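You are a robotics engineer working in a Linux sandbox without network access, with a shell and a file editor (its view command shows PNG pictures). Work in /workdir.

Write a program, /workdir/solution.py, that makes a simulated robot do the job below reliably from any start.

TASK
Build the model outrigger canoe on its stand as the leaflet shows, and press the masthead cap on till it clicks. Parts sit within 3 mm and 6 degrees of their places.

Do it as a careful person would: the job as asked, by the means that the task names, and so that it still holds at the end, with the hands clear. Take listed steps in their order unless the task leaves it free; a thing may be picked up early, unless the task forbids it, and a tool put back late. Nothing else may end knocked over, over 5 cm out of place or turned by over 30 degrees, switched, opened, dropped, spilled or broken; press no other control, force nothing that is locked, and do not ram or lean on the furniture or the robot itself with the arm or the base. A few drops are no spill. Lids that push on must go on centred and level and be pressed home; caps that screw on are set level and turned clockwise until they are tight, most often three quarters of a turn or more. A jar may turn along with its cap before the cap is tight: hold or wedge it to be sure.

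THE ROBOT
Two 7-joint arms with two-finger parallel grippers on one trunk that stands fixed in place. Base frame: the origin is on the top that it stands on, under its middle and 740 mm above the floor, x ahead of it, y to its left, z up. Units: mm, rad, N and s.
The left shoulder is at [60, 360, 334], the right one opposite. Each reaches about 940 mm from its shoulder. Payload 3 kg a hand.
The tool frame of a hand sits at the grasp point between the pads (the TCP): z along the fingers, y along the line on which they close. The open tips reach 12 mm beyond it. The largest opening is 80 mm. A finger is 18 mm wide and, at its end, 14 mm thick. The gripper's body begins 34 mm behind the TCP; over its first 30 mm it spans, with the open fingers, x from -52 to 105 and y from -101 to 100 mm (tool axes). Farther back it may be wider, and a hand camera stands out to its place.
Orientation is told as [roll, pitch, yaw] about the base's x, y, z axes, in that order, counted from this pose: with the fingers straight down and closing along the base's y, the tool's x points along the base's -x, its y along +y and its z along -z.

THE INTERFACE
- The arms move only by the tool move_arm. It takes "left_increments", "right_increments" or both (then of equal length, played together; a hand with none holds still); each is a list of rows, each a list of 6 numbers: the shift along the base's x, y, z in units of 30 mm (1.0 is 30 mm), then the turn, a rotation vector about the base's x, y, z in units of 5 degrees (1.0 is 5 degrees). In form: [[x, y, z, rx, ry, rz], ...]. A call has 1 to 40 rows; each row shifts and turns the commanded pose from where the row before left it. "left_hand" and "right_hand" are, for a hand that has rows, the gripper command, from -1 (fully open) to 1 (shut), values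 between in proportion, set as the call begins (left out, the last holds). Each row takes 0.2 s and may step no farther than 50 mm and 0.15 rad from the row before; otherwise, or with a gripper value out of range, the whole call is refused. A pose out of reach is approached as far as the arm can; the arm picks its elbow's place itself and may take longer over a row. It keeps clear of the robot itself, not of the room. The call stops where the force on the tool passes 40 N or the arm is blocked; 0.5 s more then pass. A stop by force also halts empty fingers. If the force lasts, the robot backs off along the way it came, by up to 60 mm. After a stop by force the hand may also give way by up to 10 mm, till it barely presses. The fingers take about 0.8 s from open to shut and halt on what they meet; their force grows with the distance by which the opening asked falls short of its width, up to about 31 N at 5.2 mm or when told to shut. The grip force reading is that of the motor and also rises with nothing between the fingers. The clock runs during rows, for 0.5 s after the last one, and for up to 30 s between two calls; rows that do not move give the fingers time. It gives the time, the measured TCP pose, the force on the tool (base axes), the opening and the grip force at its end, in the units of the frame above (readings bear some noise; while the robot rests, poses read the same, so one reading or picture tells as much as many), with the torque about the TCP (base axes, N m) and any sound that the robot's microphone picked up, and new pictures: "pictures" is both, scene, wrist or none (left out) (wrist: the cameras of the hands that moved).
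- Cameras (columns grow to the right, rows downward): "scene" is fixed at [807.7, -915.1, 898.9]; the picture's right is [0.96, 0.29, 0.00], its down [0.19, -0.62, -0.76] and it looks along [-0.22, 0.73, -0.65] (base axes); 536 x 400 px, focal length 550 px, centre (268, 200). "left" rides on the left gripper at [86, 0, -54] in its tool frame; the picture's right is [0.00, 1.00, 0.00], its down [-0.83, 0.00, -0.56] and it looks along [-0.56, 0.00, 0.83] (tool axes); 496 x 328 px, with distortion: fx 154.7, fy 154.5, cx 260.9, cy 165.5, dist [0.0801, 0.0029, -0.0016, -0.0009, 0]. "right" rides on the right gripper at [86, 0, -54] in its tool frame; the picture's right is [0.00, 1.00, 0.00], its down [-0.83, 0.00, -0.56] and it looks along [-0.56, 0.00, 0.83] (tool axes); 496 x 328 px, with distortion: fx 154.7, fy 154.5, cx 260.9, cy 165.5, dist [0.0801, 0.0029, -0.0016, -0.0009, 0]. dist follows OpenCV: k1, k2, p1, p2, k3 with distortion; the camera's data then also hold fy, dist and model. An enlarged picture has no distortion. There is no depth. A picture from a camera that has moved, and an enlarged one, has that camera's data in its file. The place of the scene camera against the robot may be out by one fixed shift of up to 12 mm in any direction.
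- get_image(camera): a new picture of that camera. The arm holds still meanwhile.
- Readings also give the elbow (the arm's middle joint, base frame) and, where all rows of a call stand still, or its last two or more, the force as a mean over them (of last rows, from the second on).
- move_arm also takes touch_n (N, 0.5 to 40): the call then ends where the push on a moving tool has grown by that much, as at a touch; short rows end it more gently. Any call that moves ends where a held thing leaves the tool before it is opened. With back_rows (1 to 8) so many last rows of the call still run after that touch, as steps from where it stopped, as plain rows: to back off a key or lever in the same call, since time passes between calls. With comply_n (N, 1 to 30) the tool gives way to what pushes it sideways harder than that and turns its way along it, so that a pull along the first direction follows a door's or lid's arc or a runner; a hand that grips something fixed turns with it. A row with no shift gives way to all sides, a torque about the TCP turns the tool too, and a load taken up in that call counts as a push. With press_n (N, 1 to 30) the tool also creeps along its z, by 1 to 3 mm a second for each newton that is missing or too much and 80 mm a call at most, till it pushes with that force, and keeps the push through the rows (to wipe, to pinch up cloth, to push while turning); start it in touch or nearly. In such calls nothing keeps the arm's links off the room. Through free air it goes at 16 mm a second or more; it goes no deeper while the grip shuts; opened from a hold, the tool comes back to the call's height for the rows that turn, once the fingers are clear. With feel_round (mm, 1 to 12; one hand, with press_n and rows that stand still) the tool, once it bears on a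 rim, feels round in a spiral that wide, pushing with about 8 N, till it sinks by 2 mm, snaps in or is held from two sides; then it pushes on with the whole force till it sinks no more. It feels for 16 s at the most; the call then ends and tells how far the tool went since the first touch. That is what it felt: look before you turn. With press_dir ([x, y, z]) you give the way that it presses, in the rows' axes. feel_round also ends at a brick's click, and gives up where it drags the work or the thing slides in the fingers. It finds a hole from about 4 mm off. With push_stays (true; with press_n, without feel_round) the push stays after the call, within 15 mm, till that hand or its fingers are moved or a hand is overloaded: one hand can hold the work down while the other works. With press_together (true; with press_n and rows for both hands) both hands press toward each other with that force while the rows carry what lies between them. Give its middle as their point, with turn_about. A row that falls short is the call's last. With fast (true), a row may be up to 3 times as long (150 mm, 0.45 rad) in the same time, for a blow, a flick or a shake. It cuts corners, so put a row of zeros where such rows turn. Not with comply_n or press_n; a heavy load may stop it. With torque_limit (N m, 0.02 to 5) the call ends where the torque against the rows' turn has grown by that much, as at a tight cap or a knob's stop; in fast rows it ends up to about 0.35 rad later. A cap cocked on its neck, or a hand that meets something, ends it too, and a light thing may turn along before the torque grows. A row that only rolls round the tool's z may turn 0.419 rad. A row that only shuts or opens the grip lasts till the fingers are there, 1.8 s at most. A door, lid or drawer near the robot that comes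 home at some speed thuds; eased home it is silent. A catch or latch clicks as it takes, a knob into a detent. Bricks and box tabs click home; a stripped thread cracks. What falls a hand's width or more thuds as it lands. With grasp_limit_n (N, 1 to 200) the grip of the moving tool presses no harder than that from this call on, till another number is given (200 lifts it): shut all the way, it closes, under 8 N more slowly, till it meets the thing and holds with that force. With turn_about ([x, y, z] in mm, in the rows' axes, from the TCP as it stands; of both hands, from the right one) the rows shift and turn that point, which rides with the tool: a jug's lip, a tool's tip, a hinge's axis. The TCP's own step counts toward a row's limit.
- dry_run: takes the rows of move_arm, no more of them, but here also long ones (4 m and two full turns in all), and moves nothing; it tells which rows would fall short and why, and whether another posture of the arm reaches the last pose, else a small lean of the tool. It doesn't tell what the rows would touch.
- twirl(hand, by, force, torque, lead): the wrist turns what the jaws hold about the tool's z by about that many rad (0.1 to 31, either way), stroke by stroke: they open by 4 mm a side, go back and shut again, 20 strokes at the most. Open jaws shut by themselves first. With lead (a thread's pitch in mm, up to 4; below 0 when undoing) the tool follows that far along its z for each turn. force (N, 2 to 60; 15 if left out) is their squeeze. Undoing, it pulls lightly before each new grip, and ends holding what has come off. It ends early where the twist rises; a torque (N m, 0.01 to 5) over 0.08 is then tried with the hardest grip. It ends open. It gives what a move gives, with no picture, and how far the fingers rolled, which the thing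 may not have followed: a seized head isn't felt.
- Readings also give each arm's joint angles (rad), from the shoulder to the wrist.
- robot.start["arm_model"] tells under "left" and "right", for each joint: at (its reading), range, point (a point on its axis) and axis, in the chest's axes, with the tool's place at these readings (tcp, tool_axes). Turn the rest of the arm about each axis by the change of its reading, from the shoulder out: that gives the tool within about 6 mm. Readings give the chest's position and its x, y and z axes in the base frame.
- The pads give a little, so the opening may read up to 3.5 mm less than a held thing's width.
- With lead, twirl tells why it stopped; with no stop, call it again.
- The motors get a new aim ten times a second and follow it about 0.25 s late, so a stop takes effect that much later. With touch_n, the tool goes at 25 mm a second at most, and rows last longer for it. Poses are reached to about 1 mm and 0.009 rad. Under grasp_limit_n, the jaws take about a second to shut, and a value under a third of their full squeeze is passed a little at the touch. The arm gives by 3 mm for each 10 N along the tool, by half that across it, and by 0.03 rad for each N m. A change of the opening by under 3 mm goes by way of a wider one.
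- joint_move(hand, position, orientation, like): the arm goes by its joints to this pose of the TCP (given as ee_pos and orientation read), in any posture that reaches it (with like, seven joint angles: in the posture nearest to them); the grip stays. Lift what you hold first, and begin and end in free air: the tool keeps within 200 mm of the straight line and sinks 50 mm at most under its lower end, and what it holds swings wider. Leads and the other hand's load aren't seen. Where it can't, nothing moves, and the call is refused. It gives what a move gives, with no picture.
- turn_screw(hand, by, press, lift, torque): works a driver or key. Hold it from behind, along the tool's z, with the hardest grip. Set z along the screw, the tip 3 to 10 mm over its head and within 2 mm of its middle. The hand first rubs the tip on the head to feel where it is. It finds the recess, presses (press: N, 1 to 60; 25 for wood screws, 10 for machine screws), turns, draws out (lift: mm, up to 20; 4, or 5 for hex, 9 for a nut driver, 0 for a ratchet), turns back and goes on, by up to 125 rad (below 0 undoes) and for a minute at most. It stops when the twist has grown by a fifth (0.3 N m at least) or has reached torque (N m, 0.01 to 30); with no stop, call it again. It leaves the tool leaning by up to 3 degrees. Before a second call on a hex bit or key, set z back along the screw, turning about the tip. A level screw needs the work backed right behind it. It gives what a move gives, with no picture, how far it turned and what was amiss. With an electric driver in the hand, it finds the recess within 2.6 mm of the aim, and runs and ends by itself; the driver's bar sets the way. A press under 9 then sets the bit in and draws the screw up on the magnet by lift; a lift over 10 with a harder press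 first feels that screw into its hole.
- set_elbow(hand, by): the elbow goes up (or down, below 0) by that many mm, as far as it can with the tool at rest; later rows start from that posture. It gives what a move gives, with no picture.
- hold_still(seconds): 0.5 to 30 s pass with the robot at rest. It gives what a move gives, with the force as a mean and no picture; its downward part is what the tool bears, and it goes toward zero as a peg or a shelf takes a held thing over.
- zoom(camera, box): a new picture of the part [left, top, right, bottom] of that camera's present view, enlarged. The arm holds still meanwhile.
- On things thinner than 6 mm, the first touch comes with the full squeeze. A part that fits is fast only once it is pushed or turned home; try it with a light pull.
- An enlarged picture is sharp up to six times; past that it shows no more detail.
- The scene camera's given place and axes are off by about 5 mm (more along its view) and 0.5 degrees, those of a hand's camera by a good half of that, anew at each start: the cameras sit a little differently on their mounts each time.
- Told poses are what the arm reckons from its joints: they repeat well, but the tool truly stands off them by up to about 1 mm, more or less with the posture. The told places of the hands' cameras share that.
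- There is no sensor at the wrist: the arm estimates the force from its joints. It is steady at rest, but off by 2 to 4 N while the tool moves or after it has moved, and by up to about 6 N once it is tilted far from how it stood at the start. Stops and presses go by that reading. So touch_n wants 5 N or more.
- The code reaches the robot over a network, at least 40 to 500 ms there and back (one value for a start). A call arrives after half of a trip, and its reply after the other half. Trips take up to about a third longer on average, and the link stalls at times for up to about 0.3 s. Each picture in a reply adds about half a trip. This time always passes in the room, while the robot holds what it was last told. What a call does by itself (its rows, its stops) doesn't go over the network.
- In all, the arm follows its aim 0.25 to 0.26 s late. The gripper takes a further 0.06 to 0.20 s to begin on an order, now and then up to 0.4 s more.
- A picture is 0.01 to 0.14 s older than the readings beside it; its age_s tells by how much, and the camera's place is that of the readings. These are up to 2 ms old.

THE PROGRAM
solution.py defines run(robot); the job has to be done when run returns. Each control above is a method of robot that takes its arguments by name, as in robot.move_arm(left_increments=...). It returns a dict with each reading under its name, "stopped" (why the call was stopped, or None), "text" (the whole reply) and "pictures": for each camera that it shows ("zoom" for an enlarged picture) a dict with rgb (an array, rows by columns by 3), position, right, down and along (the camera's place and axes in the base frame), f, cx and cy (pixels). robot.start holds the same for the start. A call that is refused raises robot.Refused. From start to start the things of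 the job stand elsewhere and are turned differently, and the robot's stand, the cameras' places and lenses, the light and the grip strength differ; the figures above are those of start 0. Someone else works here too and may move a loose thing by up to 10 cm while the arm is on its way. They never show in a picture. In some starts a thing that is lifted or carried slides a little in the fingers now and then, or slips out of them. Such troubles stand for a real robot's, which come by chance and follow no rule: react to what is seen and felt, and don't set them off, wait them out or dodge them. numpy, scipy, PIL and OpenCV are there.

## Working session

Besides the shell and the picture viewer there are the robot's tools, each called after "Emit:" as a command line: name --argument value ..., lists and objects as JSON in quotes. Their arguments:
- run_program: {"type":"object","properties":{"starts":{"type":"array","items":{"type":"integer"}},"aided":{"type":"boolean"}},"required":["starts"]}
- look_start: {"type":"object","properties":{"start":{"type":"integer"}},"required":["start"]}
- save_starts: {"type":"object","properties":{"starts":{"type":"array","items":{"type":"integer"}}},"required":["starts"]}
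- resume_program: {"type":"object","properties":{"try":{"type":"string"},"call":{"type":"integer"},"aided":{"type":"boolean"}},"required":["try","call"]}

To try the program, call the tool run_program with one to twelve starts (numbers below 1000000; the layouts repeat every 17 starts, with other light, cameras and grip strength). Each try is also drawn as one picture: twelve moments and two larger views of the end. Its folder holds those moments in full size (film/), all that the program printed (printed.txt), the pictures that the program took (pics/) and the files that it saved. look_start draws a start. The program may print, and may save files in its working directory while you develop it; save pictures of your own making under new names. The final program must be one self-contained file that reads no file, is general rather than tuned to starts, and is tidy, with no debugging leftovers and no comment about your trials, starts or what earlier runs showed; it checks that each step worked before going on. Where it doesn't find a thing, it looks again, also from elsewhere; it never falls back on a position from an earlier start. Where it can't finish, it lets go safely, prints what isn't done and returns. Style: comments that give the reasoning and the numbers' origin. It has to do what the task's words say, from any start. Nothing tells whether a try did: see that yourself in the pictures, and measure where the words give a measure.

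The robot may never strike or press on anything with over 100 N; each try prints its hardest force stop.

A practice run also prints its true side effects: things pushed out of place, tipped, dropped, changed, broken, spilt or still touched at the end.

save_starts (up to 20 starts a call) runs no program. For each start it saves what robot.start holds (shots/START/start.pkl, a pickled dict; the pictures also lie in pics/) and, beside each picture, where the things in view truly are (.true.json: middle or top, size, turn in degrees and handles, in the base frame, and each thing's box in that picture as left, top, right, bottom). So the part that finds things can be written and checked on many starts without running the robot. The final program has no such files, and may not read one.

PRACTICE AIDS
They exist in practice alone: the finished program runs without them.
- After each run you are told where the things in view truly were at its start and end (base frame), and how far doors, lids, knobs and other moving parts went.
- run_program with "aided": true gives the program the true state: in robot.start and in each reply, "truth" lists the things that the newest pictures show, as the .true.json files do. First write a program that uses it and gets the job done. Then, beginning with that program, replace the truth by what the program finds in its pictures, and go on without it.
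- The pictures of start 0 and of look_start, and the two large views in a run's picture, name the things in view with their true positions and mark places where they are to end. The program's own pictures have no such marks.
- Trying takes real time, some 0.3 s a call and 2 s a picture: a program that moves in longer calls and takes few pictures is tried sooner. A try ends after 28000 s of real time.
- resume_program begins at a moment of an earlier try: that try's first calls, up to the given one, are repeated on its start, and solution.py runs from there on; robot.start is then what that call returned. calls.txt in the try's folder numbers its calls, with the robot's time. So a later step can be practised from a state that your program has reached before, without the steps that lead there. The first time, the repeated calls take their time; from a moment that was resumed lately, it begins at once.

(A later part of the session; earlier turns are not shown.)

Emit:
run_program --starts '[170003,221007,272010,340011,425015,510002,595008,680000,765014,850006,901012,952009]'

```text
start 170003: the program ran to its end; ended at 1049 s after 705 calls; force stops 0; side effects: none; picture: runs/029_start170003/film.png
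truly, at the start (base frame, mm): canoe hull middle [435.0, -47.0, 42.0], turned 90.0 degrees; outrigger float middle [620.0, 235.0, 41.0], turned 180.0 degrees; cross boom middle [625.0, -245.0, 24.0], turned 180.0 degrees; outrigger float middle [620.0, 290.0, 41.0], turned 180.0 degrees; cross boom middle [625.0, -295.0, 24.0], turned 180.0 degrees; mast block middle [457.0, -359.0, 18.0], turned -117.0 degrees; stern seat middle [546.0, -197.0, 17.0], turned -145.0 degrees; canoe rudder middle [425.0, -265.0, 51.0], turned 90.0 degrees; canoe tiller middle [685.0, -150.0, 26.0], turned 90.0 degrees; canoe mast middle [625.0, 342.0, 93.0], turned 90.0 degrees; lateen sail middle [437.0, 255.0, 112.0], turned 90.0 degrees; masthead cap middle [686.0, 416.0, 7.0], turned 39.0 degrees; model stand middle [610.0, 10.0, 33.0], turned 90.0 degrees; canoe work board middle [555.0, 10.0, 66.0], turned 90.0 degrees; canoe leaflet middle [261.0, 24.0, 133.0], turned 88.0 degrees
truly, at the end (base frame, mm): canoe hull middle [610.0, 13.0, 54.0], turned 90.0 degrees; outrigger float middle [690.0, 10.0, 53.0], turned -90.0 degrees; cross boom middle [610.0, -50.0, 73.0], turned 180.0 degrees; outrigger float middle [530.0, 11.0, 53.0], turned -90.0 degrees; cross boom middle [611.0, 70.0, 73.0], turned 180.0 degrees; mast block middle [610.0, 17.0, 77.0], turned -90.0 degrees; stern seat middle [610.0, -89.0, 73.0], turned -90.0 degrees; canoe rudder middle [609.0, -158.0, 71.0], turned 90.0 degrees; canoe tiller middle [609.0, -125.0, 94.0], turned 90.0 degrees; canoe mast middle [608.0, 14.0, 149.0], turned 90.0 degrees; lateen sail middle [603.0, 12.0, 202.0], turned 90.0 degrees; masthead cap middle [605.0, 11.0, 228.0], turned -2.0 degrees
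The canoe is built and its cap has clicked.

start 221007: the program ran to its end; ended at 1283 s after 771 calls; force stops 0; side effects: none; picture: runs/029_start221007/film.png
truly, at the start (base frame, mm): canoe hull middle [385.0, -47.0, 42.0], turned 90.0 degrees; outrigger float middle [570.0, 235.0, 41.0], turned 180.0 degrees; cross boom middle [575.0, -245.0, 24.0], turned 180.0 degrees; outrigger float middle [488.0, 355.0, 41.0], turned -108.0 degrees; cross boom middle [575.0, -295.0, 24.0], turned 180.0 degrees; mast block middle [615.0, -362.0, 17.0], turned -19.0 degrees; stern seat middle [364.0, -405.0, 5.0], turned 130.0 degrees; canoe rudder middle [375.0, -265.0, 51.0], turned 90.0 degrees; canoe tiller middle [635.0, -149.0, 26.0], turned 90.0 degrees; canoe mast middle [575.0, 342.0, 93.0], turned 90.0 degrees; lateen sail middle [387.0, 255.0, 112.0], turned 90.0 degrees; masthead cap middle [684.0, -48.0, 9.0], turned -129.0 degrees; model stand middle [560.0, 10.0, 33.0], turned 90.0 degrees; canoe work board middle [505.0, 10.0, 66.0], turned 90.0 degrees; canoe leaflet middle [212.0, -45.0, 133.0], turned 87.0 degrees
truly, at the end (base frame, mm): canoe hull middle [560.0, 12.0, 54.0], turned 90.0 degrees; outrigger float middle [640.0, 10.0, 53.0], turned -90.0 degrees; cross boom middle [561.0, 69.0, 73.0], turned -180.0 degrees; outrigger float middle [480.0, 10.0, 53.0], turned -90.0 degrees; cross boom middle [560.0, -51.0, 73.0], turned -180.0 degrees; mast block middle [561.0, 17.0, 77.0], turned 90.0 degrees; stern seat middle [560.0, -89.0, 73.0], turned 90.0 degrees; canoe rudder middle [560.0, -159.0, 71.0], turned 90.0 degrees; canoe tiller middle [560.0, -126.0, 94.0], turned 90.0 degrees; canoe mast middle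 [558.0, 13.0, 149.0], turned 90.0 degrees; lateen sail middle [553.0, 11.0, 202.0], turned 90.0 degrees; masthead cap middle [555.0, 10.0, 228.0], turned -134.0 degrees
the boom has slipped out of the fingers
The canoe is built and its cap has clicked.

start 272010: the program ran to its end; ended at 2746 s after 1483 calls; force stops 0; side effects: canoe truck on the floor; picture: runs/029_start272010/film.png
truly, at the start (base frame, mm): canoe hull middle [435.0, -97.0, 42.0], turned 90.0 degrees; outrigger float middle [620.0, 185.0, 41.0], turned 180.0 degrees; cross boom middle [625.0, -295.0, 24.0], turned 180.0 degrees; outrigger float middle [620.0, 240.0, 41.0], turned 180.0 degrees; cross boom middle [625.0, -345.0, 24.0], turned 180.0 degrees; mast block middle [427.0, -395.0, 21.0], turned 104.0 degrees; stern seat middle [637.0, -244.0, 17.0], turned 39.0 degrees; canoe rudder middle [425.0, -315.0, 51.0], turned 90.0 degrees; canoe tiller middle [685.0, -200.0, 26.0], turned 90.0 degrees; canoe mast middle [625.0, 292.0, 93.0], turned 90.0 degrees; lateen sail middle [437.0, 205.0, 112.0], turned 90.0 degrees; masthead cap middle [697.0, 335.0, 9.0], turned -48.0 degrees; model stand middle [610.0, -40.0, 33.0], turned 90.0 degrees; canoe work board middle [555.0, -40.0, 66.0], turned 90.0 degrees; canoe leaflet middle [250.0, -72.0, 133.0], turned 96.0 degrees
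truly, at the end (base frame, mm): canoe hull middle [610.0, -37.0, 54.0], turned 90.0 degrees; outrigger float middle [690.0, -40.0, 53.0], turned -90.0 degrees; cross boom middle [610.0, 20.0, 73.0], turned -180.0 degrees; outrigger float middle [530.0, -40.0, 53.0], turned -90.0 degrees; cross boom middle [610.0, -101.0, 73.0], turned -180.0 degrees; mast block middle [610.0, -32.0, 77.0], turned 91.0 degrees; stern seat middle [610.0, -140.0, 73.0], turned 90.0 degrees; canoe rudder middle [611.0, -209.0, 71.0], turned 90.0 degrees; canoe tiller middle [611.0, -175.0, 94.0], turned 90.0 degrees; canoe mast middle [608.0, -35.0, 149.0], turned 89.0 degrees; lateen sail middle [603.0, -37.0, 203.0], turned 90.0 degrees; masthead cap middle [715.0, 631.0, -733.0], turned -164.0 degrees
truly, parts that move: yellow box inner wall turns from 90 (shut) to 0 (open) degrees: 0 at the start, 0 to 0 on the way, 0 at the end
the cap has slipped out of the fingers
the cap is nowhere to be seen
the cap is nowhere to be seen
the hull has slipped out of the fingers
the cap is nowhere to be seen
the cap is nowhere to be seen
the cap is nowhere to be seen
the cap is nowhere to be seen
the cap is nowhere to be seen
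the cap is nowhere to be seen
the cap is nowhere to be seen
the cap is nowhere to be seen
the cap is nowhere to be seen
the cap is nowhere to be seen
the cap is nowhere to be seen
the cap is nowhere to be seen
Not done, or not seen to be right: cap

start 340011: the program ran to its end; ended at 1027 s after 700 calls; force stops 0; side effects: none; picture: runs/029_start340011/film.png
truly, at the start (base frame, mm): canoe hull middle [385.0, -47.0, 42.0], turned 90.0 degrees; outrigger float middle [570.0, 235.0, 41.0], turned 180.0 degrees; cross boom middle [575.0, -245.0, 24.0], turned 180.0 degrees; outrigger float middle [570.0, 290.0, 41.0], turned 180.0 degrees; cross boom middle [575.0, -295.0, 24.0], turned 180.0 degrees; mast block middle [523.0, -391.0, 9.0], turned -173.0 degrees; stern seat middle [437.0, -323.0, 17.0], turned -120.0 degrees; canoe rudder middle [375.0, -265.0, 51.0], turned 90.0 degrees; canoe tiller middle [635.0, -150.0, 26.0], turned 90.0 degrees; canoe mast middle [575.0, 342.0, 93.0], turned 90.0 degrees; lateen sail middle [387.0, 255.0, 112.0], turned 90.0 degrees; masthead cap middle [691.0, 304.0, 9.0], turned 34.0 degrees; model stand middle [560.0, 10.0, 33.0], turned 90.0 degrees; canoe work board middle [505.0, 10.0, 66.0], turned 90.0 degrees; canoe leaflet middle [221.0, -13.0, 133.0], turned 90.0 degrees
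truly, at the end (base frame, mm): canoe hull middle [560.0, 13.0, 54.0], turned 90.0 degrees; outrigger float middle [640.0, 10.0, 53.0], turned -90.0 degrees; cross boom middle [560.0, -49.0, 73.0], turned 180.0 degrees; outrigger float middle [480.0, 10.0, 53.0], turned -90.0 degrees; cross boom middle [561.0, 71.0, 73.0], turned 180.0 degrees; mast block middle [560.0, 18.0, 77.0], turned -91.0 degrees; stern seat middle [560.0, -89.0, 73.0], turned -90.0 degrees; canoe rudder middle [559.0, -158.0, 71.0], turned 90.0 degrees; canoe tiller middle [559.0, -124.0, 94.0], turned 90.0 degrees; canoe mast middle [557.0, 14.0, 149.0], turned 91.0 degrees; lateen sail middle [552.0, 12.0, 202.0], turned 91.0 degrees; masthead cap middle [554.0, 10.0, 228.0], turned 45.0 degrees
The canoe is built and its cap has clicked.

start 425015: the program ran to its end; ended at 1359 s after 929 calls; force stops 0; side effects: canoe boom on the floor; picture: runs/029_start425015/film.png
truly, at the start (base frame, mm): canoe hull middle [435.0, -47.0, 42.0], turned 90.0 degrees; outrigger float middle [596.0, 420.0, 29.0], turned 154.0 degrees; cross boom middle [625.0, -245.0, 24.0], turned 180.0 degrees; outrigger float middle [620.0, 290.0, 41.0], turned 180.0 degrees; cross boom middle [625.0, -295.0, 24.0], turned 180.0 degrees; mast block middle [518.0, -357.0, 18.0], turned 164.0 degrees; stern seat middle [339.0, -312.0, 5.0], turned 94.0 degrees; canoe rudder middle [425.0, -265.0, 51.0], turned 90.0 degrees; canoe tiller middle [685.0, -149.0, 26.0], turned 90.0 degrees; canoe mast middle [625.0, 342.0, 93.0], turned 90.0 degrees; lateen sail middle [437.0, 255.0, 112.0], turned 90.0 degrees; masthead cap middle [579.0, 253.0, 21.0], turned -7.0 degrees; model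 stand middle [610.0, 10.0, 33.0], turned 90.0 degrees; canoe work board middle [555.0, 10.0, 66.0], turned 90.0 degrees
truly, at the end (base frame, mm): canoe hull middle [610.0, 14.0, 54.0], turned 90.0 degrees; outrigger float middle [690.0, 11.0, 53.0], turned 90.0 degrees; cross boom middle [1282.0, 23.0, -735.0], turned 164.0 degrees; outrigger float middle [530.0, 11.0, 53.0], turned -90.0 degrees; cross boom middle [625.0, -295.0, 24.0], turned -180.0 degrees; mast block middle [518.0, -358.0, 18.0], turned 164.0 degrees; stern seat middle [339.0, -312.0, 5.0], turned 94.0 degrees; canoe rudder middle [425.0, -265.0, 51.0], turned 90.0 degrees; canoe tiller middle [685.0, -149.0, 26.0], turned 90.0 degrees; canoe mast middle [625.0, 342.0, 93.0], turned 90.0 degrees; lateen sail middle [437.0, 255.0, 112.0], turned 90.0 degrees; masthead cap middle [579.0, 253.0, 21.0], turned -7.0 degrees
the boom has slipped out of the fingers
the boom has slipped out of the fingers
the boom is nowhere to be seen
the boom is nowhere to be seen
the boom is nowhere to be seen
the boom is nowhere to be seen
the boom is nowhere to be seen
the boom is nowhere to be seen
the boom is nowhere to be seen
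the boom is nowhere to be seen
the boom is nowhere to be seen
the boom is nowhere to be seen
the boom is nowhere to be seen
Not done, or not seen to be right: boom, boom, seat, mast block, rudder, tiller, mast, sail, cap

start 510002: the program ran to its end; ended at 1380 s after 872 calls; force stops 0; side effects: none; picture: runs/029_start510002/film.png
truly, at the start (base frame, mm): canoe hull middle [435.0, -197.0, 42.0], turned 90.0 degrees; outrigger float middle [647.0, 308.0, 10.0], turned -138.0 degrees; cross boom middle [625.0, -395.0, 24.0], turned 180.0 degrees; outrigger float middle [620.0, 140.0, 41.0], turned 180.0 degrees; cross boom middle [625.0, -445.0, 24.0], turned 180.0 degrees; mast block middle [533.0, -525.0, 9.0], turned -4.0 degrees; stern seat middle [368.0, -490.0, 11.0], turned 113.0 degrees; canoe rudder middle [425.0, -415.0, 51.0], turned 90.0 degrees; canoe tiller middle [685.0, -299.0, 26.0], turned 90.0 degrees; canoe mast middle [625.0, 192.0, 93.0], turned 90.0 degrees; lateen sail middle [437.0, 105.0, 112.0], turned 90.0 degrees; masthead cap middle [542.0, 216.0, 21.0], turned 34.0 degrees; model stand middle [610.0, -140.0, 33.0], turned 90.0 degrees; canoe work board middle [555.0, -140.0, 66.0], turned 90.0 degrees; canoe leaflet middle [270.0, -173.0, 133.0], turned 91.0 degrees
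truly, at the end (base frame, mm): canoe hull middle [610.0, -137.0, 54.0], turned 90.0 degrees; outrigger float middle [530.0, -140.0, 53.0], turned 90.0 degrees; cross boom middle [610.0, -200.0, 73.0], turned -180.0 degrees; outrigger float middle [690.0, -140.0, 53.0], turned 90.0 degrees; cross boom middle [611.0, -79.0, 73.0], turned -180.0 degrees; mast block middle [611.0, -131.0, 77.0], turned -90.0 degrees; stern seat middle [610.0, -239.0, 73.0], turned 90.0 degrees; canoe rudder middle [610.0, -308.0, 71.0], turned 90.0 degrees; canoe tiller middle [610.0, -274.0, 94.0], turned 90.0 degrees; canoe mast middle [608.0, -135.0, 149.0], turned 89.0 degrees; lateen sail middle [602.0, -137.0, 202.0], turned 90.0 degrees; masthead cap middle [604.0, -139.0, 228.0], turned -131.0 degrees; canoe leaflet middle [270.0, -173.0, 133.0], turned 91.0 degrees
truly, parts that move: yellow box front wall turns from 90 (shut) to 0 (open) degrees: -0 at the start, -0 to -0 on the way, -0 at the end; yellow box left front ear turns from 90 (shut) to 0 (open) degrees: -0 at the start, -0 to -0 on the way, -0 at the end; yellow box right front ear turns from 90 (shut) to 0 (open) degrees: -0 at the start, -0 to -0 on the way, -0 at the end; yellow box wall top turns from 90 (shut) to 0 (open) degrees: -0 at the start, -0 to -0 on the way, -0 at the end
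no grip on the float suited its place, so it was laid down anew
no grip on the float suited its place, so it was laid down anew
The canoe is built and its cap has clicked.

start 595008: the program ran to its end; ended at 1146 s after 722 calls; force stops 0; side effects: none; picture: runs/029_start595008/film.png
truly, at the start (base frame, mm): canoe hull middle [385.0, -47.0, 42.0], turned 90.0 degrees; outrigger float middle [520.0, 423.0, 29.0], turned 26.0 degrees; cross boom middle [575.0, -245.0, 24.0], turned 180.0 degrees; outrigger float middle [570.0, 290.0, 41.0], turned 180.0 degrees; cross boom middle [575.0, -295.0, 24.0], turned 180.0 degrees; mast block middle [508.0, -363.0, 15.0], turned 0.0 degrees; stern seat middle [273.0, -267.0, 5.0], turned -49.0 degrees; canoe rudder middle [375.0, -265.0, 51.0], turned 90.0 degrees; canoe tiller middle [635.0, -149.0, 26.0], turned 90.0 degrees; canoe mast middle [575.0, 342.0, 93.0], turned 90.0 degrees; lateen sail middle [387.0, 255.0, 112.0], turned 90.0 degrees; masthead cap middle [435.0, 270.0, 21.0], turned -96.0 degrees; model stand middle [560.0, 10.0, 33.0], turned 90.0 degrees; canoe work board middle [505.0, 10.0, 66.0], turned 90.0 degrees
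truly, at the end (base frame, mm): canoe hull middle [560.0, 13.0, 54.0], turned 90.0 degrees; outrigger float middle [640.0, 10.0, 53.0], turned 90.0 degrees; cross boom middle [560.0, -50.0, 73.0], turned 180.0 degrees; outrigger float middle [480.0, 10.0, 53.0], turned -90.0 degrees; cross boom middle [561.0, 70.0, 73.0], turned -180.0 degrees; mast block middle [561.0, 18.0, 77.0], turned -90.0 degrees; stern seat middle [560.0, -89.0, 73.0], turned 90.0 degrees; canoe rudder middle [559.0, -158.0, 71.0], turned 90.0 degrees; canoe tiller middle [560.0, -125.0, 94.0], turned 90.0 degrees; canoe mast middle [558.0, 14.0, 149.0], turned 89.0 degrees; lateen sail middle [552.0, 12.0, 202.0], turned 90.0 degrees; masthead cap middle [555.0, 10.0, 228.0], turned -96.0 degrees
the hand has no room to grip the seat
The canoe is built and its cap has clicked.

start 680000: the program ran to its end; ended at 1172 s after 770 calls; force stops 0; side effects: none; picture: runs/029_start680000/film.png
truly, at the start (base frame, mm): canoe hull middle [335.0, -47.0, 42.0], turned 90.0 degrees; outrigger float middle [520.0, 235.0, 41.0], turned 180.0 degrees; cross boom middle [525.0, -245.0, 24.0], turned 180.0 degrees; outrigger float middle [524.0, 440.0, 29.0], turned -158.0 degrees; cross boom middle [525.0, -295.0, 24.0], turned 180.0 degrees; mast block middle [387.0, -318.0, 21.0], turned 15.0 degrees; stern seat middle [451.0, -339.0, 17.0], turned 151.0 degrees; canoe rudder middle [325.0, -265.0, 51.0], turned 90.0 degrees; canoe tiller middle [585.0, -149.0, 26.0], turned 90.0 degrees; canoe mast middle [525.0, 342.0, 93.0], turned 90.0 degrees; lateen sail middle [337.0, 255.0, 112.0], turned 90.0 degrees; masthead cap middle [403.0, 417.0, 8.0], turned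 -8.0 degrees; model stand middle [510.0, 10.0, 33.0], turned 90.0 degrees; canoe work board middle [455.0, 10.0, 66.0], turned 90.0 degrees; canoe leaflet middle [163.0, 40.0, 133.0], turned 88.0 degrees
truly, at the end (base frame, mm): canoe hull middle [510.0, 13.0, 54.0], turned 90.0 degrees; outrigger float middle [590.0, 10.0, 53.0], turned -90.0 degrees; cross boom middle [510.0, -50.0, 73.0], turned -180.0 degrees; outrigger float middle [430.0, 10.0, 53.0], turned 90.0 degrees; cross boom middle [510.0, 70.0, 73.0], turned -180.0 degrees; mast block middle [510.0, 18.0, 77.0], turned 89.0 degrees; stern seat middle [509.0, -89.0, 73.0], turned -91.0 degrees; canoe rudder middle [509.0, -158.0, 71.0], turned 89.0 degrees; canoe tiller middle [510.0, -125.0, 94.0], turned 89.0 degrees; canoe mast middle [507.0, 14.0, 149.0], turned 89.0 degrees; lateen sail middle [502.0, 12.0, 202.0], turned 91.0 degrees; masthead cap middle [504.0, 10.0, 228.0], turned -69.0 degrees
truly, parts that move: yellow box inner wall turns from 90 (shut) to 0 (open) degrees: 0 at the start, 0 to 0 on the way, 0 at the end; yellow box wall top turns from 90 (shut) to 0 (open) degrees: -0 at the start, -0 to -0 on the way, -0 at the end
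the fingers met something on their way to the seat
the fingers met something on their way to the seat
no grip on the cap suited its place, so it was laid down anew
The canoe is built and its cap has clicked.

start 765014: the program ran to its end; ended at 1144 s after 735 calls; force stops 0; side effects: none; picture: runs/029_start765014/film.png
truly, at the start (base frame, mm): canoe hull middle [406.0, -197.0, 42.0], turned 86.0 degrees; outrigger float middle [620.0, 85.0, 41.0], turned 180.0 degrees; cross boom middle [625.0, -395.0, 24.0], turned 180.0 degrees; outrigger float middle [562.0, 219.0, 41.0], turned 79.0 degrees; cross boom middle [625.0, -445.0, 24.0], turned 180.0 degrees; mast block middle [600.0, -531.0, 9.0], turned -157.0 degrees; stern seat middle [682.0, -511.0, 12.0], turned -9.0 degrees; canoe rudder middle [425.0, -415.0, 51.0], turned 90.0 degrees; canoe tiller middle [685.0, -300.0, 26.0], turned 90.0 degrees; canoe mast middle [625.0, 192.0, 93.0], turned 90.0 degrees; lateen sail middle [437.0, 105.0, 112.0], turned 90.0 degrees; masthead cap middle [485.0, 9.0, 21.0], turned -71.0 degrees; model stand middle [610.0, -140.0, 33.0], turned 90.0 degrees; canoe work board middle [555.0, -140.0, 66.0], turned 90.0 degrees; canoe leaflet middle [255.0, -95.0, 133.0], turned 89.0 degrees
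truly, at the end (base frame, mm): canoe hull middle [610.0, -138.0, 54.0], turned 90.0 degrees; outrigger float middle [530.0, -140.0, 53.0], turned -90.0 degrees; cross boom middle [610.0, -201.0, 73.0], turned -180.0 degrees; outrigger float middle [690.0, -140.0, 53.0], turned 90.0 degrees; cross boom middle [611.0, -81.0, 73.0], turned -180.0 degrees; mast block middle [610.0, -133.0, 77.0], turned -90.0 degrees; stern seat middle [610.0, -239.0, 73.0], turned -90.0 degrees; canoe rudder middle [610.0, -308.0, 71.0], turned 90.0 degrees; canoe tiller middle [610.0, -275.0, 94.0], turned 90.0 degrees; canoe mast middle [607.0, -136.0, 149.0], turned 90.0 degrees; lateen sail middle [602.0, -138.0, 202.0], turned 89.0 degrees; masthead cap middle [604.0, -140.0, 228.0], turned -87.0 degrees
no grip on the seat suited its place, so it was laid down anew
The canoe is built and its cap has clicked.

start 850006: the program ran to its end; ended at 1218 s after 743 calls; force stops 0; side effects: none; picture: runs/029_start850006/film.png
truly, at the start (base frame, mm): canoe hull middle [435.0, -147.0, 42.0], turned 90.0 degrees; outrigger float middle [620.0, 135.0, 41.0], turned 180.0 degrees; cross boom middle [625.0, -345.0, 24.0], turned 180.0 degrees; outrigger float middle [620.0, 190.0, 41.0], turned 180.0 degrees; cross boom middle [625.0, -395.0, 24.0], turned 180.0 degrees; mast block middle [398.0, -461.0, 18.0], turned -119.0 degrees; stern seat middle [336.0, -347.0, 5.0], turned 13.0 degrees; canoe rudder middle [425.0, -365.0, 51.0], turned 90.0 degrees; canoe tiller middle [685.0, -249.0, 26.0], turned 90.0 degrees; canoe mast middle [625.0, 242.0, 93.0], turned 90.0 degrees; lateen sail middle [437.0, 155.0, 112.0], turned 90.0 degrees; masthead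 cap middle [491.0, 108.0, 21.0], turned 123.0 degrees; canoe work board middle [555.0, -90.0, 66.0], turned 90.0 degrees; model stand middle [610.0, -90.0, 33.0], turned 90.0 degrees; canoe leaflet middle [249.0, -85.0, 133.0], turned 93.0 degrees
truly, at the end (base frame, mm): canoe hull middle [610.0, -87.0, 54.0], turned 90.0 degrees; outrigger float middle [530.0, -89.0, 53.0], turned -91.0 degrees; cross boom middle [610.0, -150.0, 73.0], turned 180.0 degrees; outrigger float middle [690.0, -90.0, 53.0], turned 89.0 degrees; cross boom middle [611.0, -30.0, 73.0], turned 180.0 degrees; mast block middle [611.0, -82.0, 77.0], turned -90.0 degrees; stern seat middle [610.0, -189.0, 73.0], turned 89.0 degrees; canoe rudder middle [609.0, -258.0, 71.0], turned 90.0 degrees; canoe tiller middle [610.0, -225.0, 94.0], turned 90.0 degrees; canoe mast middle [608.0, -86.0, 149.0], turned 88.0 degrees; lateen sail middle [603.0, -89.0, 202.0], turned 92.0 degrees; masthead cap middle [605.0, -90.0, 228.0], turned 94.0 degrees
truly, parts that move: yellow box left front ear turns from 90 (shut) to 0 (open) degrees: -0 at the start, -0 to -0 on the way, -0 at the end
the hand has no room to grip the seat
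The canoe is built and its cap has clicked.

start 901012: the program ran to its end; ended at 1404 s after 814 calls; force stops 0; side effects: none; picture: runs/029_start901012/film.png
truly, at the start (base frame, mm): canoe hull middle [435.0, -47.0, 42.0], turned 90.0 degrees; outrigger float middle [620.0, 235.0, 41.0], turned 180.0 degrees; cross boom middle [625.0, -245.0, 24.0], turned 180.0 degrees; outrigger float middle [682.0, 417.0, 30.0], turned 104.0 degrees; cross boom middle [625.0, -295.0, 24.0], turned 180.0 degrees; mast block middle [581.0, -191.0, 21.0], turned -48.0 degrees; stern seat middle [322.0, -286.0, 5.0], turned -57.0 degrees; canoe rudder middle [425.0, -265.0, 51.0], turned 90.0 degrees; canoe tiller middle [685.0, -149.0, 26.0], turned 90.0 degrees; canoe mast middle [625.0, 342.0, 93.0], turned 90.0 degrees; lateen sail middle [437.0, 255.0, 112.0], turned 90.0 degrees; masthead cap middle [595.0, 397.0, 9.0], turned 153.0 degrees; model stand middle [610.0, 10.0, 33.0], turned 90.0 degrees; canoe work board middle [555.0, 10.0, 66.0], turned 90.0 degrees; canoe leaflet middle [249.0, 19.0, 133.0], turned 88.0 degrees
truly, at the end (base frame, mm): canoe hull middle [610.0, 13.0, 54.0], turned 90.0 degrees; outrigger float middle [690.0, 10.0, 53.0], turned -90.0 degrees; cross boom middle [610.0, -50.0, 73.0], turned -180.0 degrees; outrigger float middle [530.0, 10.0, 53.0], turned -90.0 degrees; cross boom middle [610.0, 69.0, 73.0], turned -180.0 degrees; mast block middle [610.0, 17.0, 77.0], turned -90.0 degrees; stern seat middle [610.0, -90.0, 73.0], turned -90.0 degrees; canoe rudder middle [609.0, -159.0, 71.0], turned 90.0 degrees; canoe tiller middle [609.0, -125.0, 94.0], turned 90.0 degrees; canoe mast middle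 [607.0, 14.0, 149.0], turned 90.0 degrees; lateen sail middle [602.0, 12.0, 202.0], turned 92.0 degrees; masthead cap middle [604.0, 10.0, 228.0], turned 139.0 degrees
the right arm did not arrive: short by 120 mm and 0 degrees
no grip on the seat suited its place, so it was laid down anew
The canoe is built and its cap has clicked.

start 952009: the program ran to its end; ended at 1442 s after 787 calls; force stops 0; side effects: none; picture: runs/029_start952009/film.png
truly, at the start (base frame, mm): canoe hull middle [435.0, -147.0, 42.0], turned 90.0 degrees; outrigger float middle [620.0, 135.0, 41.0], turned 180.0 degrees; cross boom middle [625.0, -345.0, 24.0], turned 180.0 degrees; outrigger float middle [620.0, 190.0, 41.0], turned 180.0 degrees; cross boom middle [625.0, -395.0, 24.0], turned 180.0 degrees; mast block middle [690.0, -462.0, 18.0], turned -33.0 degrees; stern seat middle [463.0, -460.0, 12.0], turned -97.0 degrees; canoe rudder middle [425.0, -365.0, 51.0], turned 90.0 degrees; canoe tiller middle [685.0, -250.0, 26.0], turned 90.0 degrees; canoe mast middle [625.0, 242.0, 93.0], turned 90.0 degrees; lateen sail middle [437.0, 155.0, 112.0], turned 90.0 degrees; masthead cap middle [684.0, 259.0, 21.0], turned 89.0 degrees; canoe leaflet middle [262.0, -86.0, 133.0], turned 93.0 degrees; canoe work board middle [555.0, -90.0, 66.0], turned 90.0 degrees; model stand middle [610.0, -90.0, 33.0], turned 90.0 degrees
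truly, at the end (base frame, mm): canoe hull middle [610.0, -87.0, 54.0], turned 90.0 degrees; outrigger float middle [530.0, -91.0, 53.0], turned -90.0 degrees; cross boom middle [610.0, -151.0, 73.0], turned -180.0 degrees; outrigger float middle [690.0, -90.0, 53.0], turned 90.0 degrees; cross boom middle [611.0, -30.0, 73.0], turned -180.0 degrees; mast block middle [611.0, -82.0, 77.0], turned 90.0 degrees; stern seat middle [611.0, -190.0, 73.0], turned -90.0 degrees; canoe rudder middle [611.0, -258.0, 71.0], turned 91.0 degrees; canoe tiller middle [611.0, -225.0, 94.0], turned 91.0 degrees; canoe mast middle [608.0, -86.0, 149.0], turned 89.0 degrees; lateen sail middle [602.0, -88.0, 202.0], turned 90.0 degrees; masthead cap middle [605.0, -89.0, 228.0], turned 88.0 degrees
the cap does not sit as it should
The canoe is built and its cap has clicked.
```

```bash
cd /workdir; ls runs | tail -30; cat runs/029_start272010/printed.txt | head -60; echo ------; cat runs/029_start425015/printed.txt | head -60
```

```text
027_start1
027_start14
027_start4
027_start5
027_start7
027_start9
028_start10201
028_start11224
028_start12245
028_start13269
028_start14293
028_start3402
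028_start4086
028_start5108
028_start6132
028_start7154
028_start8176
028_start9180
029_start170003
029_start221007
029_start272010
029_start340011
029_start425015
029_start510002
029_start595008
029_start680000
029_start765014
029_start850006
029_start901012
029_start952009
the cap has slipped out of the fingers
the cap is nowhere to be seen
the cap is nowhere to be seen
the hull has slipped out of the fingers
the cap is nowhere to be seen
the cap is nowhere to be seen
the cap is nowhere to be seen
the cap is nowhere to be seen
the cap is nowhere to be seen
the cap is nowhere to be seen
the cap is nowhere to be seen
the cap is nowhere to be seen
the cap is nowhere to be seen
the cap is nowhere to be seen
the cap is nowhere to be seen
the cap is nowhere to be seen
Not done, or not seen to be right: cap
------
the boom has slipped out of the fingers
the boom has slipped out of the fingers
the boom is nowhere to be seen
the boom is nowhere to be seen
the boom is nowhere to be seen
the boom is nowhere to be seen
the boom is nowhere to be seen
the boom is nowhere to be seen
the boom is nowhere to be seen
the boom is nowhere to be seen
the boom is nowhere to be seen
the boom is nowhere to be seen
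the boom is nowhere to be seen
Not done, or not seen to be right: boom, boom, seat, mast block, rudder, tiller, mast, sail, cap
```

```bash
cd /workdir; wc -l src/*; cat src/70_build.py
```

```text
     9 src/05_head.py
   234 src/10_geometry.py
   140 src/20_kit.py
   160 src/22_parts.py
    40 src/25_colour.py
   289 src/30_vision.py
   178 src/35_search.py
    79 src/40_room.py
   171 src/45_chain.py
   170 src/50_arm.py
   123 src/55_plan.py
   309 src/60_bench.py
   160 src/65_carry.py
   433 src/70_build.py
  2495 total
# ----------------------------------------------------------------------------------------------
# Building.
# ----------------------------------------------------------------------------------------------

LIMIT_MM, LIMIT_DEGREES = 2.5, 4.5      # the task's 3 mm and 6 degrees, less the error in measuring


class Place:
    """Where a part belongs: on the parts in some other places, or on the stand.

    Its play lets it rock and twist there, and its weight makes it sag (all in degrees)."""

    def __init__(self, kind, bearers, position, yaw=0, rock=0.05, twist=0.5, sag=(0, 0, 0)):
        self.kind, self.bearers, self.on_bearer = kind, bearers, upright(position, yaw)
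        self.play, self.sag = (0.5, 0.5, 0.25, rock, rock, twist), pose(rotation=turn(sag))
        self.on_stand = bearers[0].on_stand @ self.on_bearer if bearers else self.on_bearer
        self.part, self.tries = None, 0


def leaflet_places():
    """The places in the leaflet's order. Its first step is the stand, which is set up already."""
    hull = Place(HULL, [], (0, 0, 0))
    floats = [Place(FLOAT, [], (0, y, 0), rock=0.3) for y in (-80, 80)]
    booms = [Place(BOOM, [hull, *floats], (x, 0, DECK), 90) for x in (60, -60)]
    seat = Place(SEAT, [hull], (-99, 0, DECK), twist=1.5)
    block = Place(BLOCK, [hull], (8, 0, DECK), twist=1)
    rudder = Place(RUDDER, [hull], (-153, 0, DECK), rock=1.5, twist=2.5, sag=(0, -2, 0))
    tiller = Place(TILLER, [rudder], (0, 0, 20), rock=1, twist=2.5, sag=(0, 3, 0))
    mast = Place(MAST, [block], (0, 0, 0), rock=1.5, sag=(-1, -1.3, 0))
    sail = Place(SAIL, [mast], (0, 0, 135), rock=1.5, twist=2.5, sag=SAIL_SAG)
    cap = Place(CAP, [mast], (0, 0, 162 - CAP.depth), rock=1)
    return [hull, *floats, *booms, seat, block, rudder, tiller, mast, sail, cap]


class Builder(Bench):
    TRIES = 12      # for each place

    def __init__(self, robot):
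        super().__init__(robot)
        self.places = leaflet_places()
        self.carry = None

    # Knowing the model.

    def model(self):
        return [place.part for place in self.places if place.part]

    def loose(self):
        return [part for part in self.parts if part not in self.model()]

    def to_come(self, raised=0):
        """The finished model as it will stand, or so many mm higher."""
        return [Thing("", place.kind.shape, shifted(self.stand.pose @ place.on_stand, raised * Z))
                for place in self.places]

    def stack(self, place):
        """The part in a place, and all that it bears."""
        return [place.part] + [part for rider in self.places if rider.part and rider.bearers[:1] == [place]
                               for part in self.stack(rider)]

    def goal(self, place):
        """The pose of a seated part, from where its bearers are seen to be."""
        if not place.bearers:
            return self.stand.pose @ place.on_bearer
        first, *floats = [bearer.part for bearer in place.bearers]
        base = first.kind.twin_of(first.pose, self.stand.pose)
        goal = base @ place.on_bearer
        if floats:      # a boom has to meet their pins too: share out the misfit
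            pins = [goal[:3, 3]] + [apply(FLOAT.twin_of(part.pose, base), place.on_bearer[:3, 3])
                                    for part in floats]
            goal = pose(np.average(pins, 0, (2, 1, 1)),
                        swing(goal[:3, 0], pins[2] - pins[1]) @ goal[:3, :3])
        return goal

    def fit_model(self, views, centre):
        """The arms are true to about 1 mm only, so the model is measured anew from each posture."""
        firm = [self.stand] + [part for part in self.model() if part.kind not in (MAST, SAIL, CAP)]
        fit = Fit(firm, views, self.others(), (1.2, 1.2, 0.5, 0.05, 0.05, 0.3), pose(centre))
        log("model", fit.score, fit.count, fit.change)
        if fit.score < GLIMPSED:
            fit.undo()
        return fit.score >= GLIMPSED

    def follow_board(self, views):
        """Finds the board again after a push, with all that is on it."""
        load = [part for part in self.parts if part.pose is not None and part.corners[:, 2].min() > 9]
        fit = Fit([self.board, self.stand] + load, views, self.others(), 10 * FLAT)
        log("followed", fit.score, fit.count, fit.change)
        if fit.score < GLIMPSED:
            fit.undo()
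            raise Trouble("the model is not where it was")

    def fit_seated(self, place, views):
        """Measures a part within the play that it has in its place."""
        fit = Fit(self.stack(place), views, self.others(), place.play, place.part.pose)
        log("seated", place.part.name, fit.score, fit.count, fit.change)
        if fit.score < GLIMPSED:
            fit.undo()

    def fit_bearers(self, place, views):
        self.fit_model(views, self.goal(place)[:3, 3])
        for bearer in place.bearers:
            self.fit_seated(bearer, views)

    def has_clicked(self):
        """The cap snaps as it takes, and pops if it comes loose again."""
        return [sound for sound in self.sounds if sound in ("snap", "click", "pop")][-1:] not in ([], ["pop"])

    def sits_well(self, part, place):
        mm, degrees = part.offset_from(self.goal(place) @ place.sag)
        log("sits", part.name, mm, degrees, difference(part.kind.twin_of(self.goal(place), part.pose), part.pose))
        return mm < LIMIT_MM and degrees < LIMIT_DEGREES and (part.kind is not CAP or self.has_clicked())

    def accept(self, part, place):
        """Counts a part that has just been located as built in, if it sits well in the place."""
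        if part.offset_from(self.goal(place))[0] > 40:
            return False
        self.fit_bearers(place, part.views)
        if not self.sits_well(part, place):
            return False
        place.part, part.pose = part, part.kind.twin_of(self.goal(place) @ place.sag, part.pose)
        self.fit_seated(place, part.views)
        return True

    def looks_right(self, place, evidence):
        """A half hidden part fits the pictures in several poses; one of the best has to sit well."""
        part, before = place.part, place.part.pose
        fits = [(choose(part, [guess], evidence, 1, is_bare=False), self.sits_well(part, place))
                for guess in (before, self.goal(place) @ place.sag)]
        log("review", part.name, fits)
        part.pose = before
        return any(sits_well and score > max(GLIMPSED, max(fits)[0] - 0.03) for score, sits_well in fits)

    def review(self):
        """Looks the model over from two sides, and gives the places whose parts look amiss."""
        views = [arm.look(around(part.corners, 30)) for arm in self.go_round(self.stand)
                 for part in self.model() if part.kind in (HULL, BLOCK, RUDDER, SAIL, CAP)]
        if not self.fit_model(views, self.stand.middle):
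            self.follow_board(views)
        amiss = []
        for place in filter(lambda place: place.part, self.places):
            self.fit_seated(place, views)
            if not self.looks_right(place, Evidence(views, self.others(place.part))):
                amiss.append(place)
        dump("review", self.stand, views, self)
        return amiss

    # Putting a part in.

    def plan(self, part, goals, obstacles=None):
        """The last step in boldness is kept for when things turn out otherwise than planned."""
        for boldness in range(2 if part.has_lacked_room else 1):
            for arm in self.by_nearness(part.middle):
                plan = Plan(arm, arm.chains[boldness], part, goals, obstacles or self.others(part))
                if plan.found:
                    return plan
        return None

    def take(self, part, plan):
        self.carry = Carry(self, part, plan)
        self.carry.grip()
        return self.carry

    def look_at_place(self, carry, place):
        """The part in the hand hides its own place, so the hand steps aside, to either side."""
        arm, hover, views = carry.arm, carry.arm.aim, []
        keys = apply(self.goal(place), place.kind.keys + place.kind.depth * Z)
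        region = around(keys, {HULL: 110, FLOAT: 50}.get(place.kind, 32))
        relief, skin = carry.relief(), laden_skin(carry.part.shape, carry.held)
        stops, rise = [], 0
        for side in (28, -28):
            aside = shifted(hover, side * unit(hover[:3, 1] * (1, 1, 0)))
            need = -relief.room(apply(np.array(line(hover, aside, 7)), skin), 4).min()
            if need < 20:
                stops, rise = stops + [aside], max(rise, need)
        for stop in [shifted(aside, rise * Z) for aside in stops] + [hover]:
            path = line(arm.aim, shifted(hover, rise * Z), 14) + line(shifted(hover, rise * Z), stop, 14)
            if carry.check(arm.move(path)):
                raise Trouble(f"the {carry.part.name} met something over its place")
            arm.settle()
            carry.check()
            views.append(arm.look(region, carry.part))
        held, carry.part.pose = carry.part.pose, None       # each view knows where it was then
        self.fit_bearers(place, views)
        dump("mate", place.bearers[0].part if place.bearers else self.stand, views, self)
        carry.part.pose = held

    def press_home(self, carry, goal, may_feel):
        """Lowers the part into its seat from where it is. Tells whether it got there."""
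        arm, part = carry.arm, carry.part
        seat, way = carry.tool_for(goal), goal[:3, 2]

        def height():
            return (arm.tool - seat)[:3, 3] @ way

        # Aiming 3 mm too deep presses it home with about 7 N.
        carry.move_to(shifted(arm.aim, -(height() + 3) * way), 1.5, touch_n=TOUCH)
        log("down", (arm.tool - seat)[:3, 3], np.array(arm.reply[arm.side+"_force"]))
        if may_feel and height() > 2:
            carry.check(arm.move([arm.aim] * 3, press_n=TOUCH, press_dir=(-way).tolist(), feel_round=4))
            log("felt", (arm.tool - seat)[:3, 3], np.array(arm.reply[arm.side+"_force"]))
        if part.kind is CAP:
            # Each further mm adds about 2 N. Pressing on hard after the click would spring the cap.
            for _ in range(10):
                if not self.has_clicked() and abs(height()) < 4:
                    carry.move_to(shifted(arm.aim, -way), 1)
                    log("cap", (arm.tool - seat)[:3, 3], np.array(arm.reply[arm.side+"_force"]))
            return self.has_clicked()
        carry.look_at_part()
        keys = part.kind.keys
        proud = (apply(part.kind.twin_of(part.pose, goal), keys) - apply(goal, keys)) @ way
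        log("proud", proud, part.offset_from(goal))
        # Once the sail is most of the way on, it is better let go than pulled off again.
        return -4 < proud.min() and proud.max() < (8 if part.kind is SAIL else 2)

    def insert(self, carry, place):
        depth, on_mast = place.kind.depth, place.kind in (SAIL, CAP)
        carry.bring_over(self.goal(place), depth + HOVER)
        for attempt in range(5):
            self.look_at_place(carry, place)
            carry.look_at_part()
            goal = self.goal(place)
            seat, way = carry.tool_for(goal), goal[:3, 2]
            if attempt and on_mast:
                # The mast rocks away from a part that feels round on it. So each further try aims
                # off to another side, by about as much as the masthead's chamfer takes up.
                seat = shifted(seat, 1.2 * turn(90 * attempt * Z) @ X)
            carry.check(carry.arm.ease_to(shifted(seat, (depth + 2) * way), 9 * way, touch_n=TOUCH))
            if self.press_home(carry, goal, attempt and not on_mast):
                return
            carry.move_to(shifted(carry.arm.tool, (seat - carry.arm.tool)[:3, 3] @ way * way
                                  + (depth + HOVER) * way), 4)
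        raise Trouble(f"the {carry.part.name} does not go into its place")

    def put_in(self, part, places):
        twins = part.kind.twins
        plan = self.plan(part, np.concatenate([self.goal(place) @ twins for place in places]))
        if not plan or (plan.cost > AWKWARD and not part.was_lifted and not part.has_lacked_room):
            self.lay_aside(part)
            part.has_lacked_room = True
            raise Trouble(f"no grip on the {part.name} suited its place, so it was laid down anew")
        place = places[plan.goal_index // len(twins)]
        carry = self.take(part, plan)
        carry.lift()
        self.insert(carry, place)
        carry.let_go()
        return place

    def is_started(self, part, place):
        """Whether a part is on its pegs or in its hole, if not yet home or not yet straight."""
        goal = self.goal(place)
        off = difference(goal, part.kind.twin_of(part.pose, goal))
        return (np.hypot(*off[:2]) < 3 and off[2] < part.kind.depth - 2 and np.hypot(*off[3:5]) < 12
                and (abs(off[5]) < 12 or part.kind is SAIL))

    def set_right(self, part, place):
        """Straightens a part and presses it home. Pulling it off might take its bearers along."""
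        goal = self.goal(place)
        goal = shifted(goal, (part.kind.twin_of(part.pose, goal) - goal)[:3, 3] * (1, 1, 0))
        # The fingers slide down past the cap, which is no wider than the sail's collar under it.
        plan = self.plan(part, goal @ part.kind.twins, self.others(part, self.places[-1].part))
        if not plan:
            part.has_lacked_room = True
            raise Trouble(f"the hand has no room to set the {part.name} right")
        plan.goal = plan.origin
        carry = self.take(part, plan)
        seat = carry.tool_for(goal)
        carry.move_to(shifted(seat, (carry.arm.tool - seat)[2, 3] * Z), 1.5, touch_n=TOUCH)
        if not self.press_home(carry, goal, True):
            carry.lift()
            self.insert(carry, place)
        carry.let_go()

    @staticmethod
    def free_spots(part, heights):
        """Three places on the bare board with room for the part and, round it, for the hand."""
        bare, low = (cv2.distanceTransform(np.uint8(free), cv2.DIST_L2, 3)
                     for free in (np.abs(heights - BOARD_TOP) < 2, heights < 45))
        worth = np.minimum(bare, part.shape.radius + 25) + np.minimum(low, 130) / 5
        for _ in range(3):
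            x, y = np.unravel_index(worth.argmax(), worth.shape)
            worth[x - 80:x + 80, y - 80:y + 80] = 0
            yield (*(Relief.CORNER + (x, y)), BOARD_TOP)

    def plan_aside(self, part):
        """A way into the open, as near to upright as the hand can turn the part in one go.

        If it can be done, the part is laid so that some grip will then suit its place."""
        relief = Relief(self.others(part) + self.to_come())
        spots = [upright(spot, yaw) for spot in self.free_spots(part, relief.heights)
                 for yaw in range(0, 360, 30)]
        goals = next(thing.pose for thing in self.to_come() if thing.shape is part.shape) @ part.kind.twins
        lays = [spots @ part.shape.resting(rest) for rest in part.kind.rests]
        if part.kind is FLOAT:
            lays.insert(1, self.board.pose @ PROPPED)
        laid, first = Part(part.kind), None
        for poses in lays:
            # A part that is too large for any bare spot may lie over a low holder, but no tall one.
            poses = poses[relief.under(apply(poses, part.shape.skin(400)[0]), 8).max(1) < BOARD_TOP + HOVER]
            for before in part.laid:        # what has not helped once will not help now
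                is_near = np.linalg.norm((poses - before)[:, :3, 3], axis=1) < 40
                poses = poses[~is_near | (turn_between(poses, before) > 5)]
            while len(poses) and (plan := self.plan(part, poses)):
                laid.pose, first, poses = plan.goal, first or plan, np.delete(poses, plan.goal_index, 0)
                if self.plan(laid, goals, self.others(part)):
                    return plan
            if first:
                break
            goals = np.concatenate([goals, poses])      # it is a step on, if these can be reached next
        return first

    def lay_aside(self, part):
        plan = self.plan_aside(part)
        if not plan:
            part.has_lacked_room = True
            raise Trouble(f"the hand has no room to grip the {part.name}")
        carry = self.take(part, plan)
        carry.lift()
        carry.bring_over(plan.goal, HOVER + 4)
        carry.set_down(carry.tool_for(plan.goal))
        part.laid.append(plan.goal)

    def fill(self, part, places):
        """Gets a part into one of some places, and sees that it sits well there."""
        self.locate(part)
        place = min(places, key=lambda place: part.offset_from(self.goal(place)))
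        if self.accept(part, place):
            return
        if self.is_started(part, place):
            self.set_right(part, place)
        else:
            place = self.put_in(part, places)
        if part.kind is SAIL:       # let go, it sags on the mast and draws the mast over as far again
            mast = pose(place.bearers[0].part.pose[:3, 3], self.stand.pose[:3, :3]) @ place.sag
            place.bearers[0].part.pose, part.pose = mast, mast @ place.on_bearer @ place.sag
        self.locate(part)
        if not self.accept(part, place):
            raise Trouble(f"the {part.name} does not sit as it should")

    # The whole job.

    def clear_ground(self):
        """Moves the parts that the growing model would put out of reach, while they can be had."""
        for part in self.parts:
            if part.pose is not None and not part.is_measured:      # the holders are out of the way
                turn_at = [place.kind for place in self.places].index(part.kind)
                # The pose is only a guess so far; the 25 mm are to be on the safe side.
                obstacles = [self.board, self.stand] + self.to_come(25)[:turn_at]
                if not self.plan(part, part.kind.squared(part.pose) @ part.kind.twins, obstacles):
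                    log("in the way", part.name)
                    for _ in range(3):
                        with reported():
                            self.locate(part)
                            self.lay_aside(part)
                            break
                        self.free_hands()

    def clear_places(self, places):
        """Lays aside other parts that have come to lie where these places are."""
        taken = Relief([Thing("", place.kind.shape, self.goal(place)) for place in places])

        def is_in_the_way(part):
            return taken.under(apply(part.pose, part.shape.skin(160)[0]), 2).any()

        for part in self.loose():
            if part.kind is not places[0].kind and part.pose is not None and is_in_the_way(part):
                self.locate(part)
                if is_in_the_way(part):
                    self.lay_aside(part)

    def free_hands(self):
        """Puts back what a hand still holds or, failing that, sets it down right where it is."""
        for way_out in (Carry.put_back, Carry.put_down):
            if self.carry and self.carry.held is not None:
                with reported():
                    way_out(self.carry)

    def reopen(self, places):
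        """Marks places as still to be done, unless other parts rest on them."""
        for place in reversed(places):
            if not any(rider.part and place in rider.bearers for rider in self.places):
                place.part = None

    def work_on(self, place):
        places = [p for p in self.places if p.kind is place.kind and not p.part]
        parts = [part for part in self.loose() if part.kind is place.kind]
        # One of two equal parts may lie in the other's way; but what has been lifted is seen through.
        part = next((p for p in parts if p.was_lifted), parts[place.tries // 2 % len(parts)])
        log("=====", part.name, max(arm.reply["clock"] for arm in self.arms), usage())
        try:
            self.clear_places(places)
            self.fill(part, places)
        except Trouble as trouble:
            print(trouble)
            log("TROUBLE", trouble)
            place.tries += 1
            self.free_hands()
            if isinstance(trouble, Dropped):
                self.locate(self.carry.part)
            if isinstance(trouble, Dropped) or place.tries % 3 == 0:     # more may have moved
                self.reopen(self.review() if self.model() else [])
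                self.take_stock(self.loose())

    def build(self):
        """Gives the places that are not done."""
        for _ in range(3):
            while todo := [place for place in self.places if not place.part]:
                if todo[0].tries >= self.TRIES:
                    return todo
                with reported():
                    self.work_on(todo[0])
            amiss = self.review()
            self.reopen(amiss)
            if all(place.part for place in amiss):
                break
        return amiss


def run(robot):
    builder = Builder(robot)
    undone = builder.places
    with reported():
        builder.survey()
        builder.clear_ground()
        undone = builder.build()
    for arm in builder.arms:
        with reported():
            builder.park(arm)
    if undone:
        print("Not done, or not seen to be right:", ", ".join(place.kind.name for place in undone))
    else:
        print("The canoe is built and its cap has clicked.")
    log("END", [place.kind.name for place in undone], builder.sounds, usage())
```

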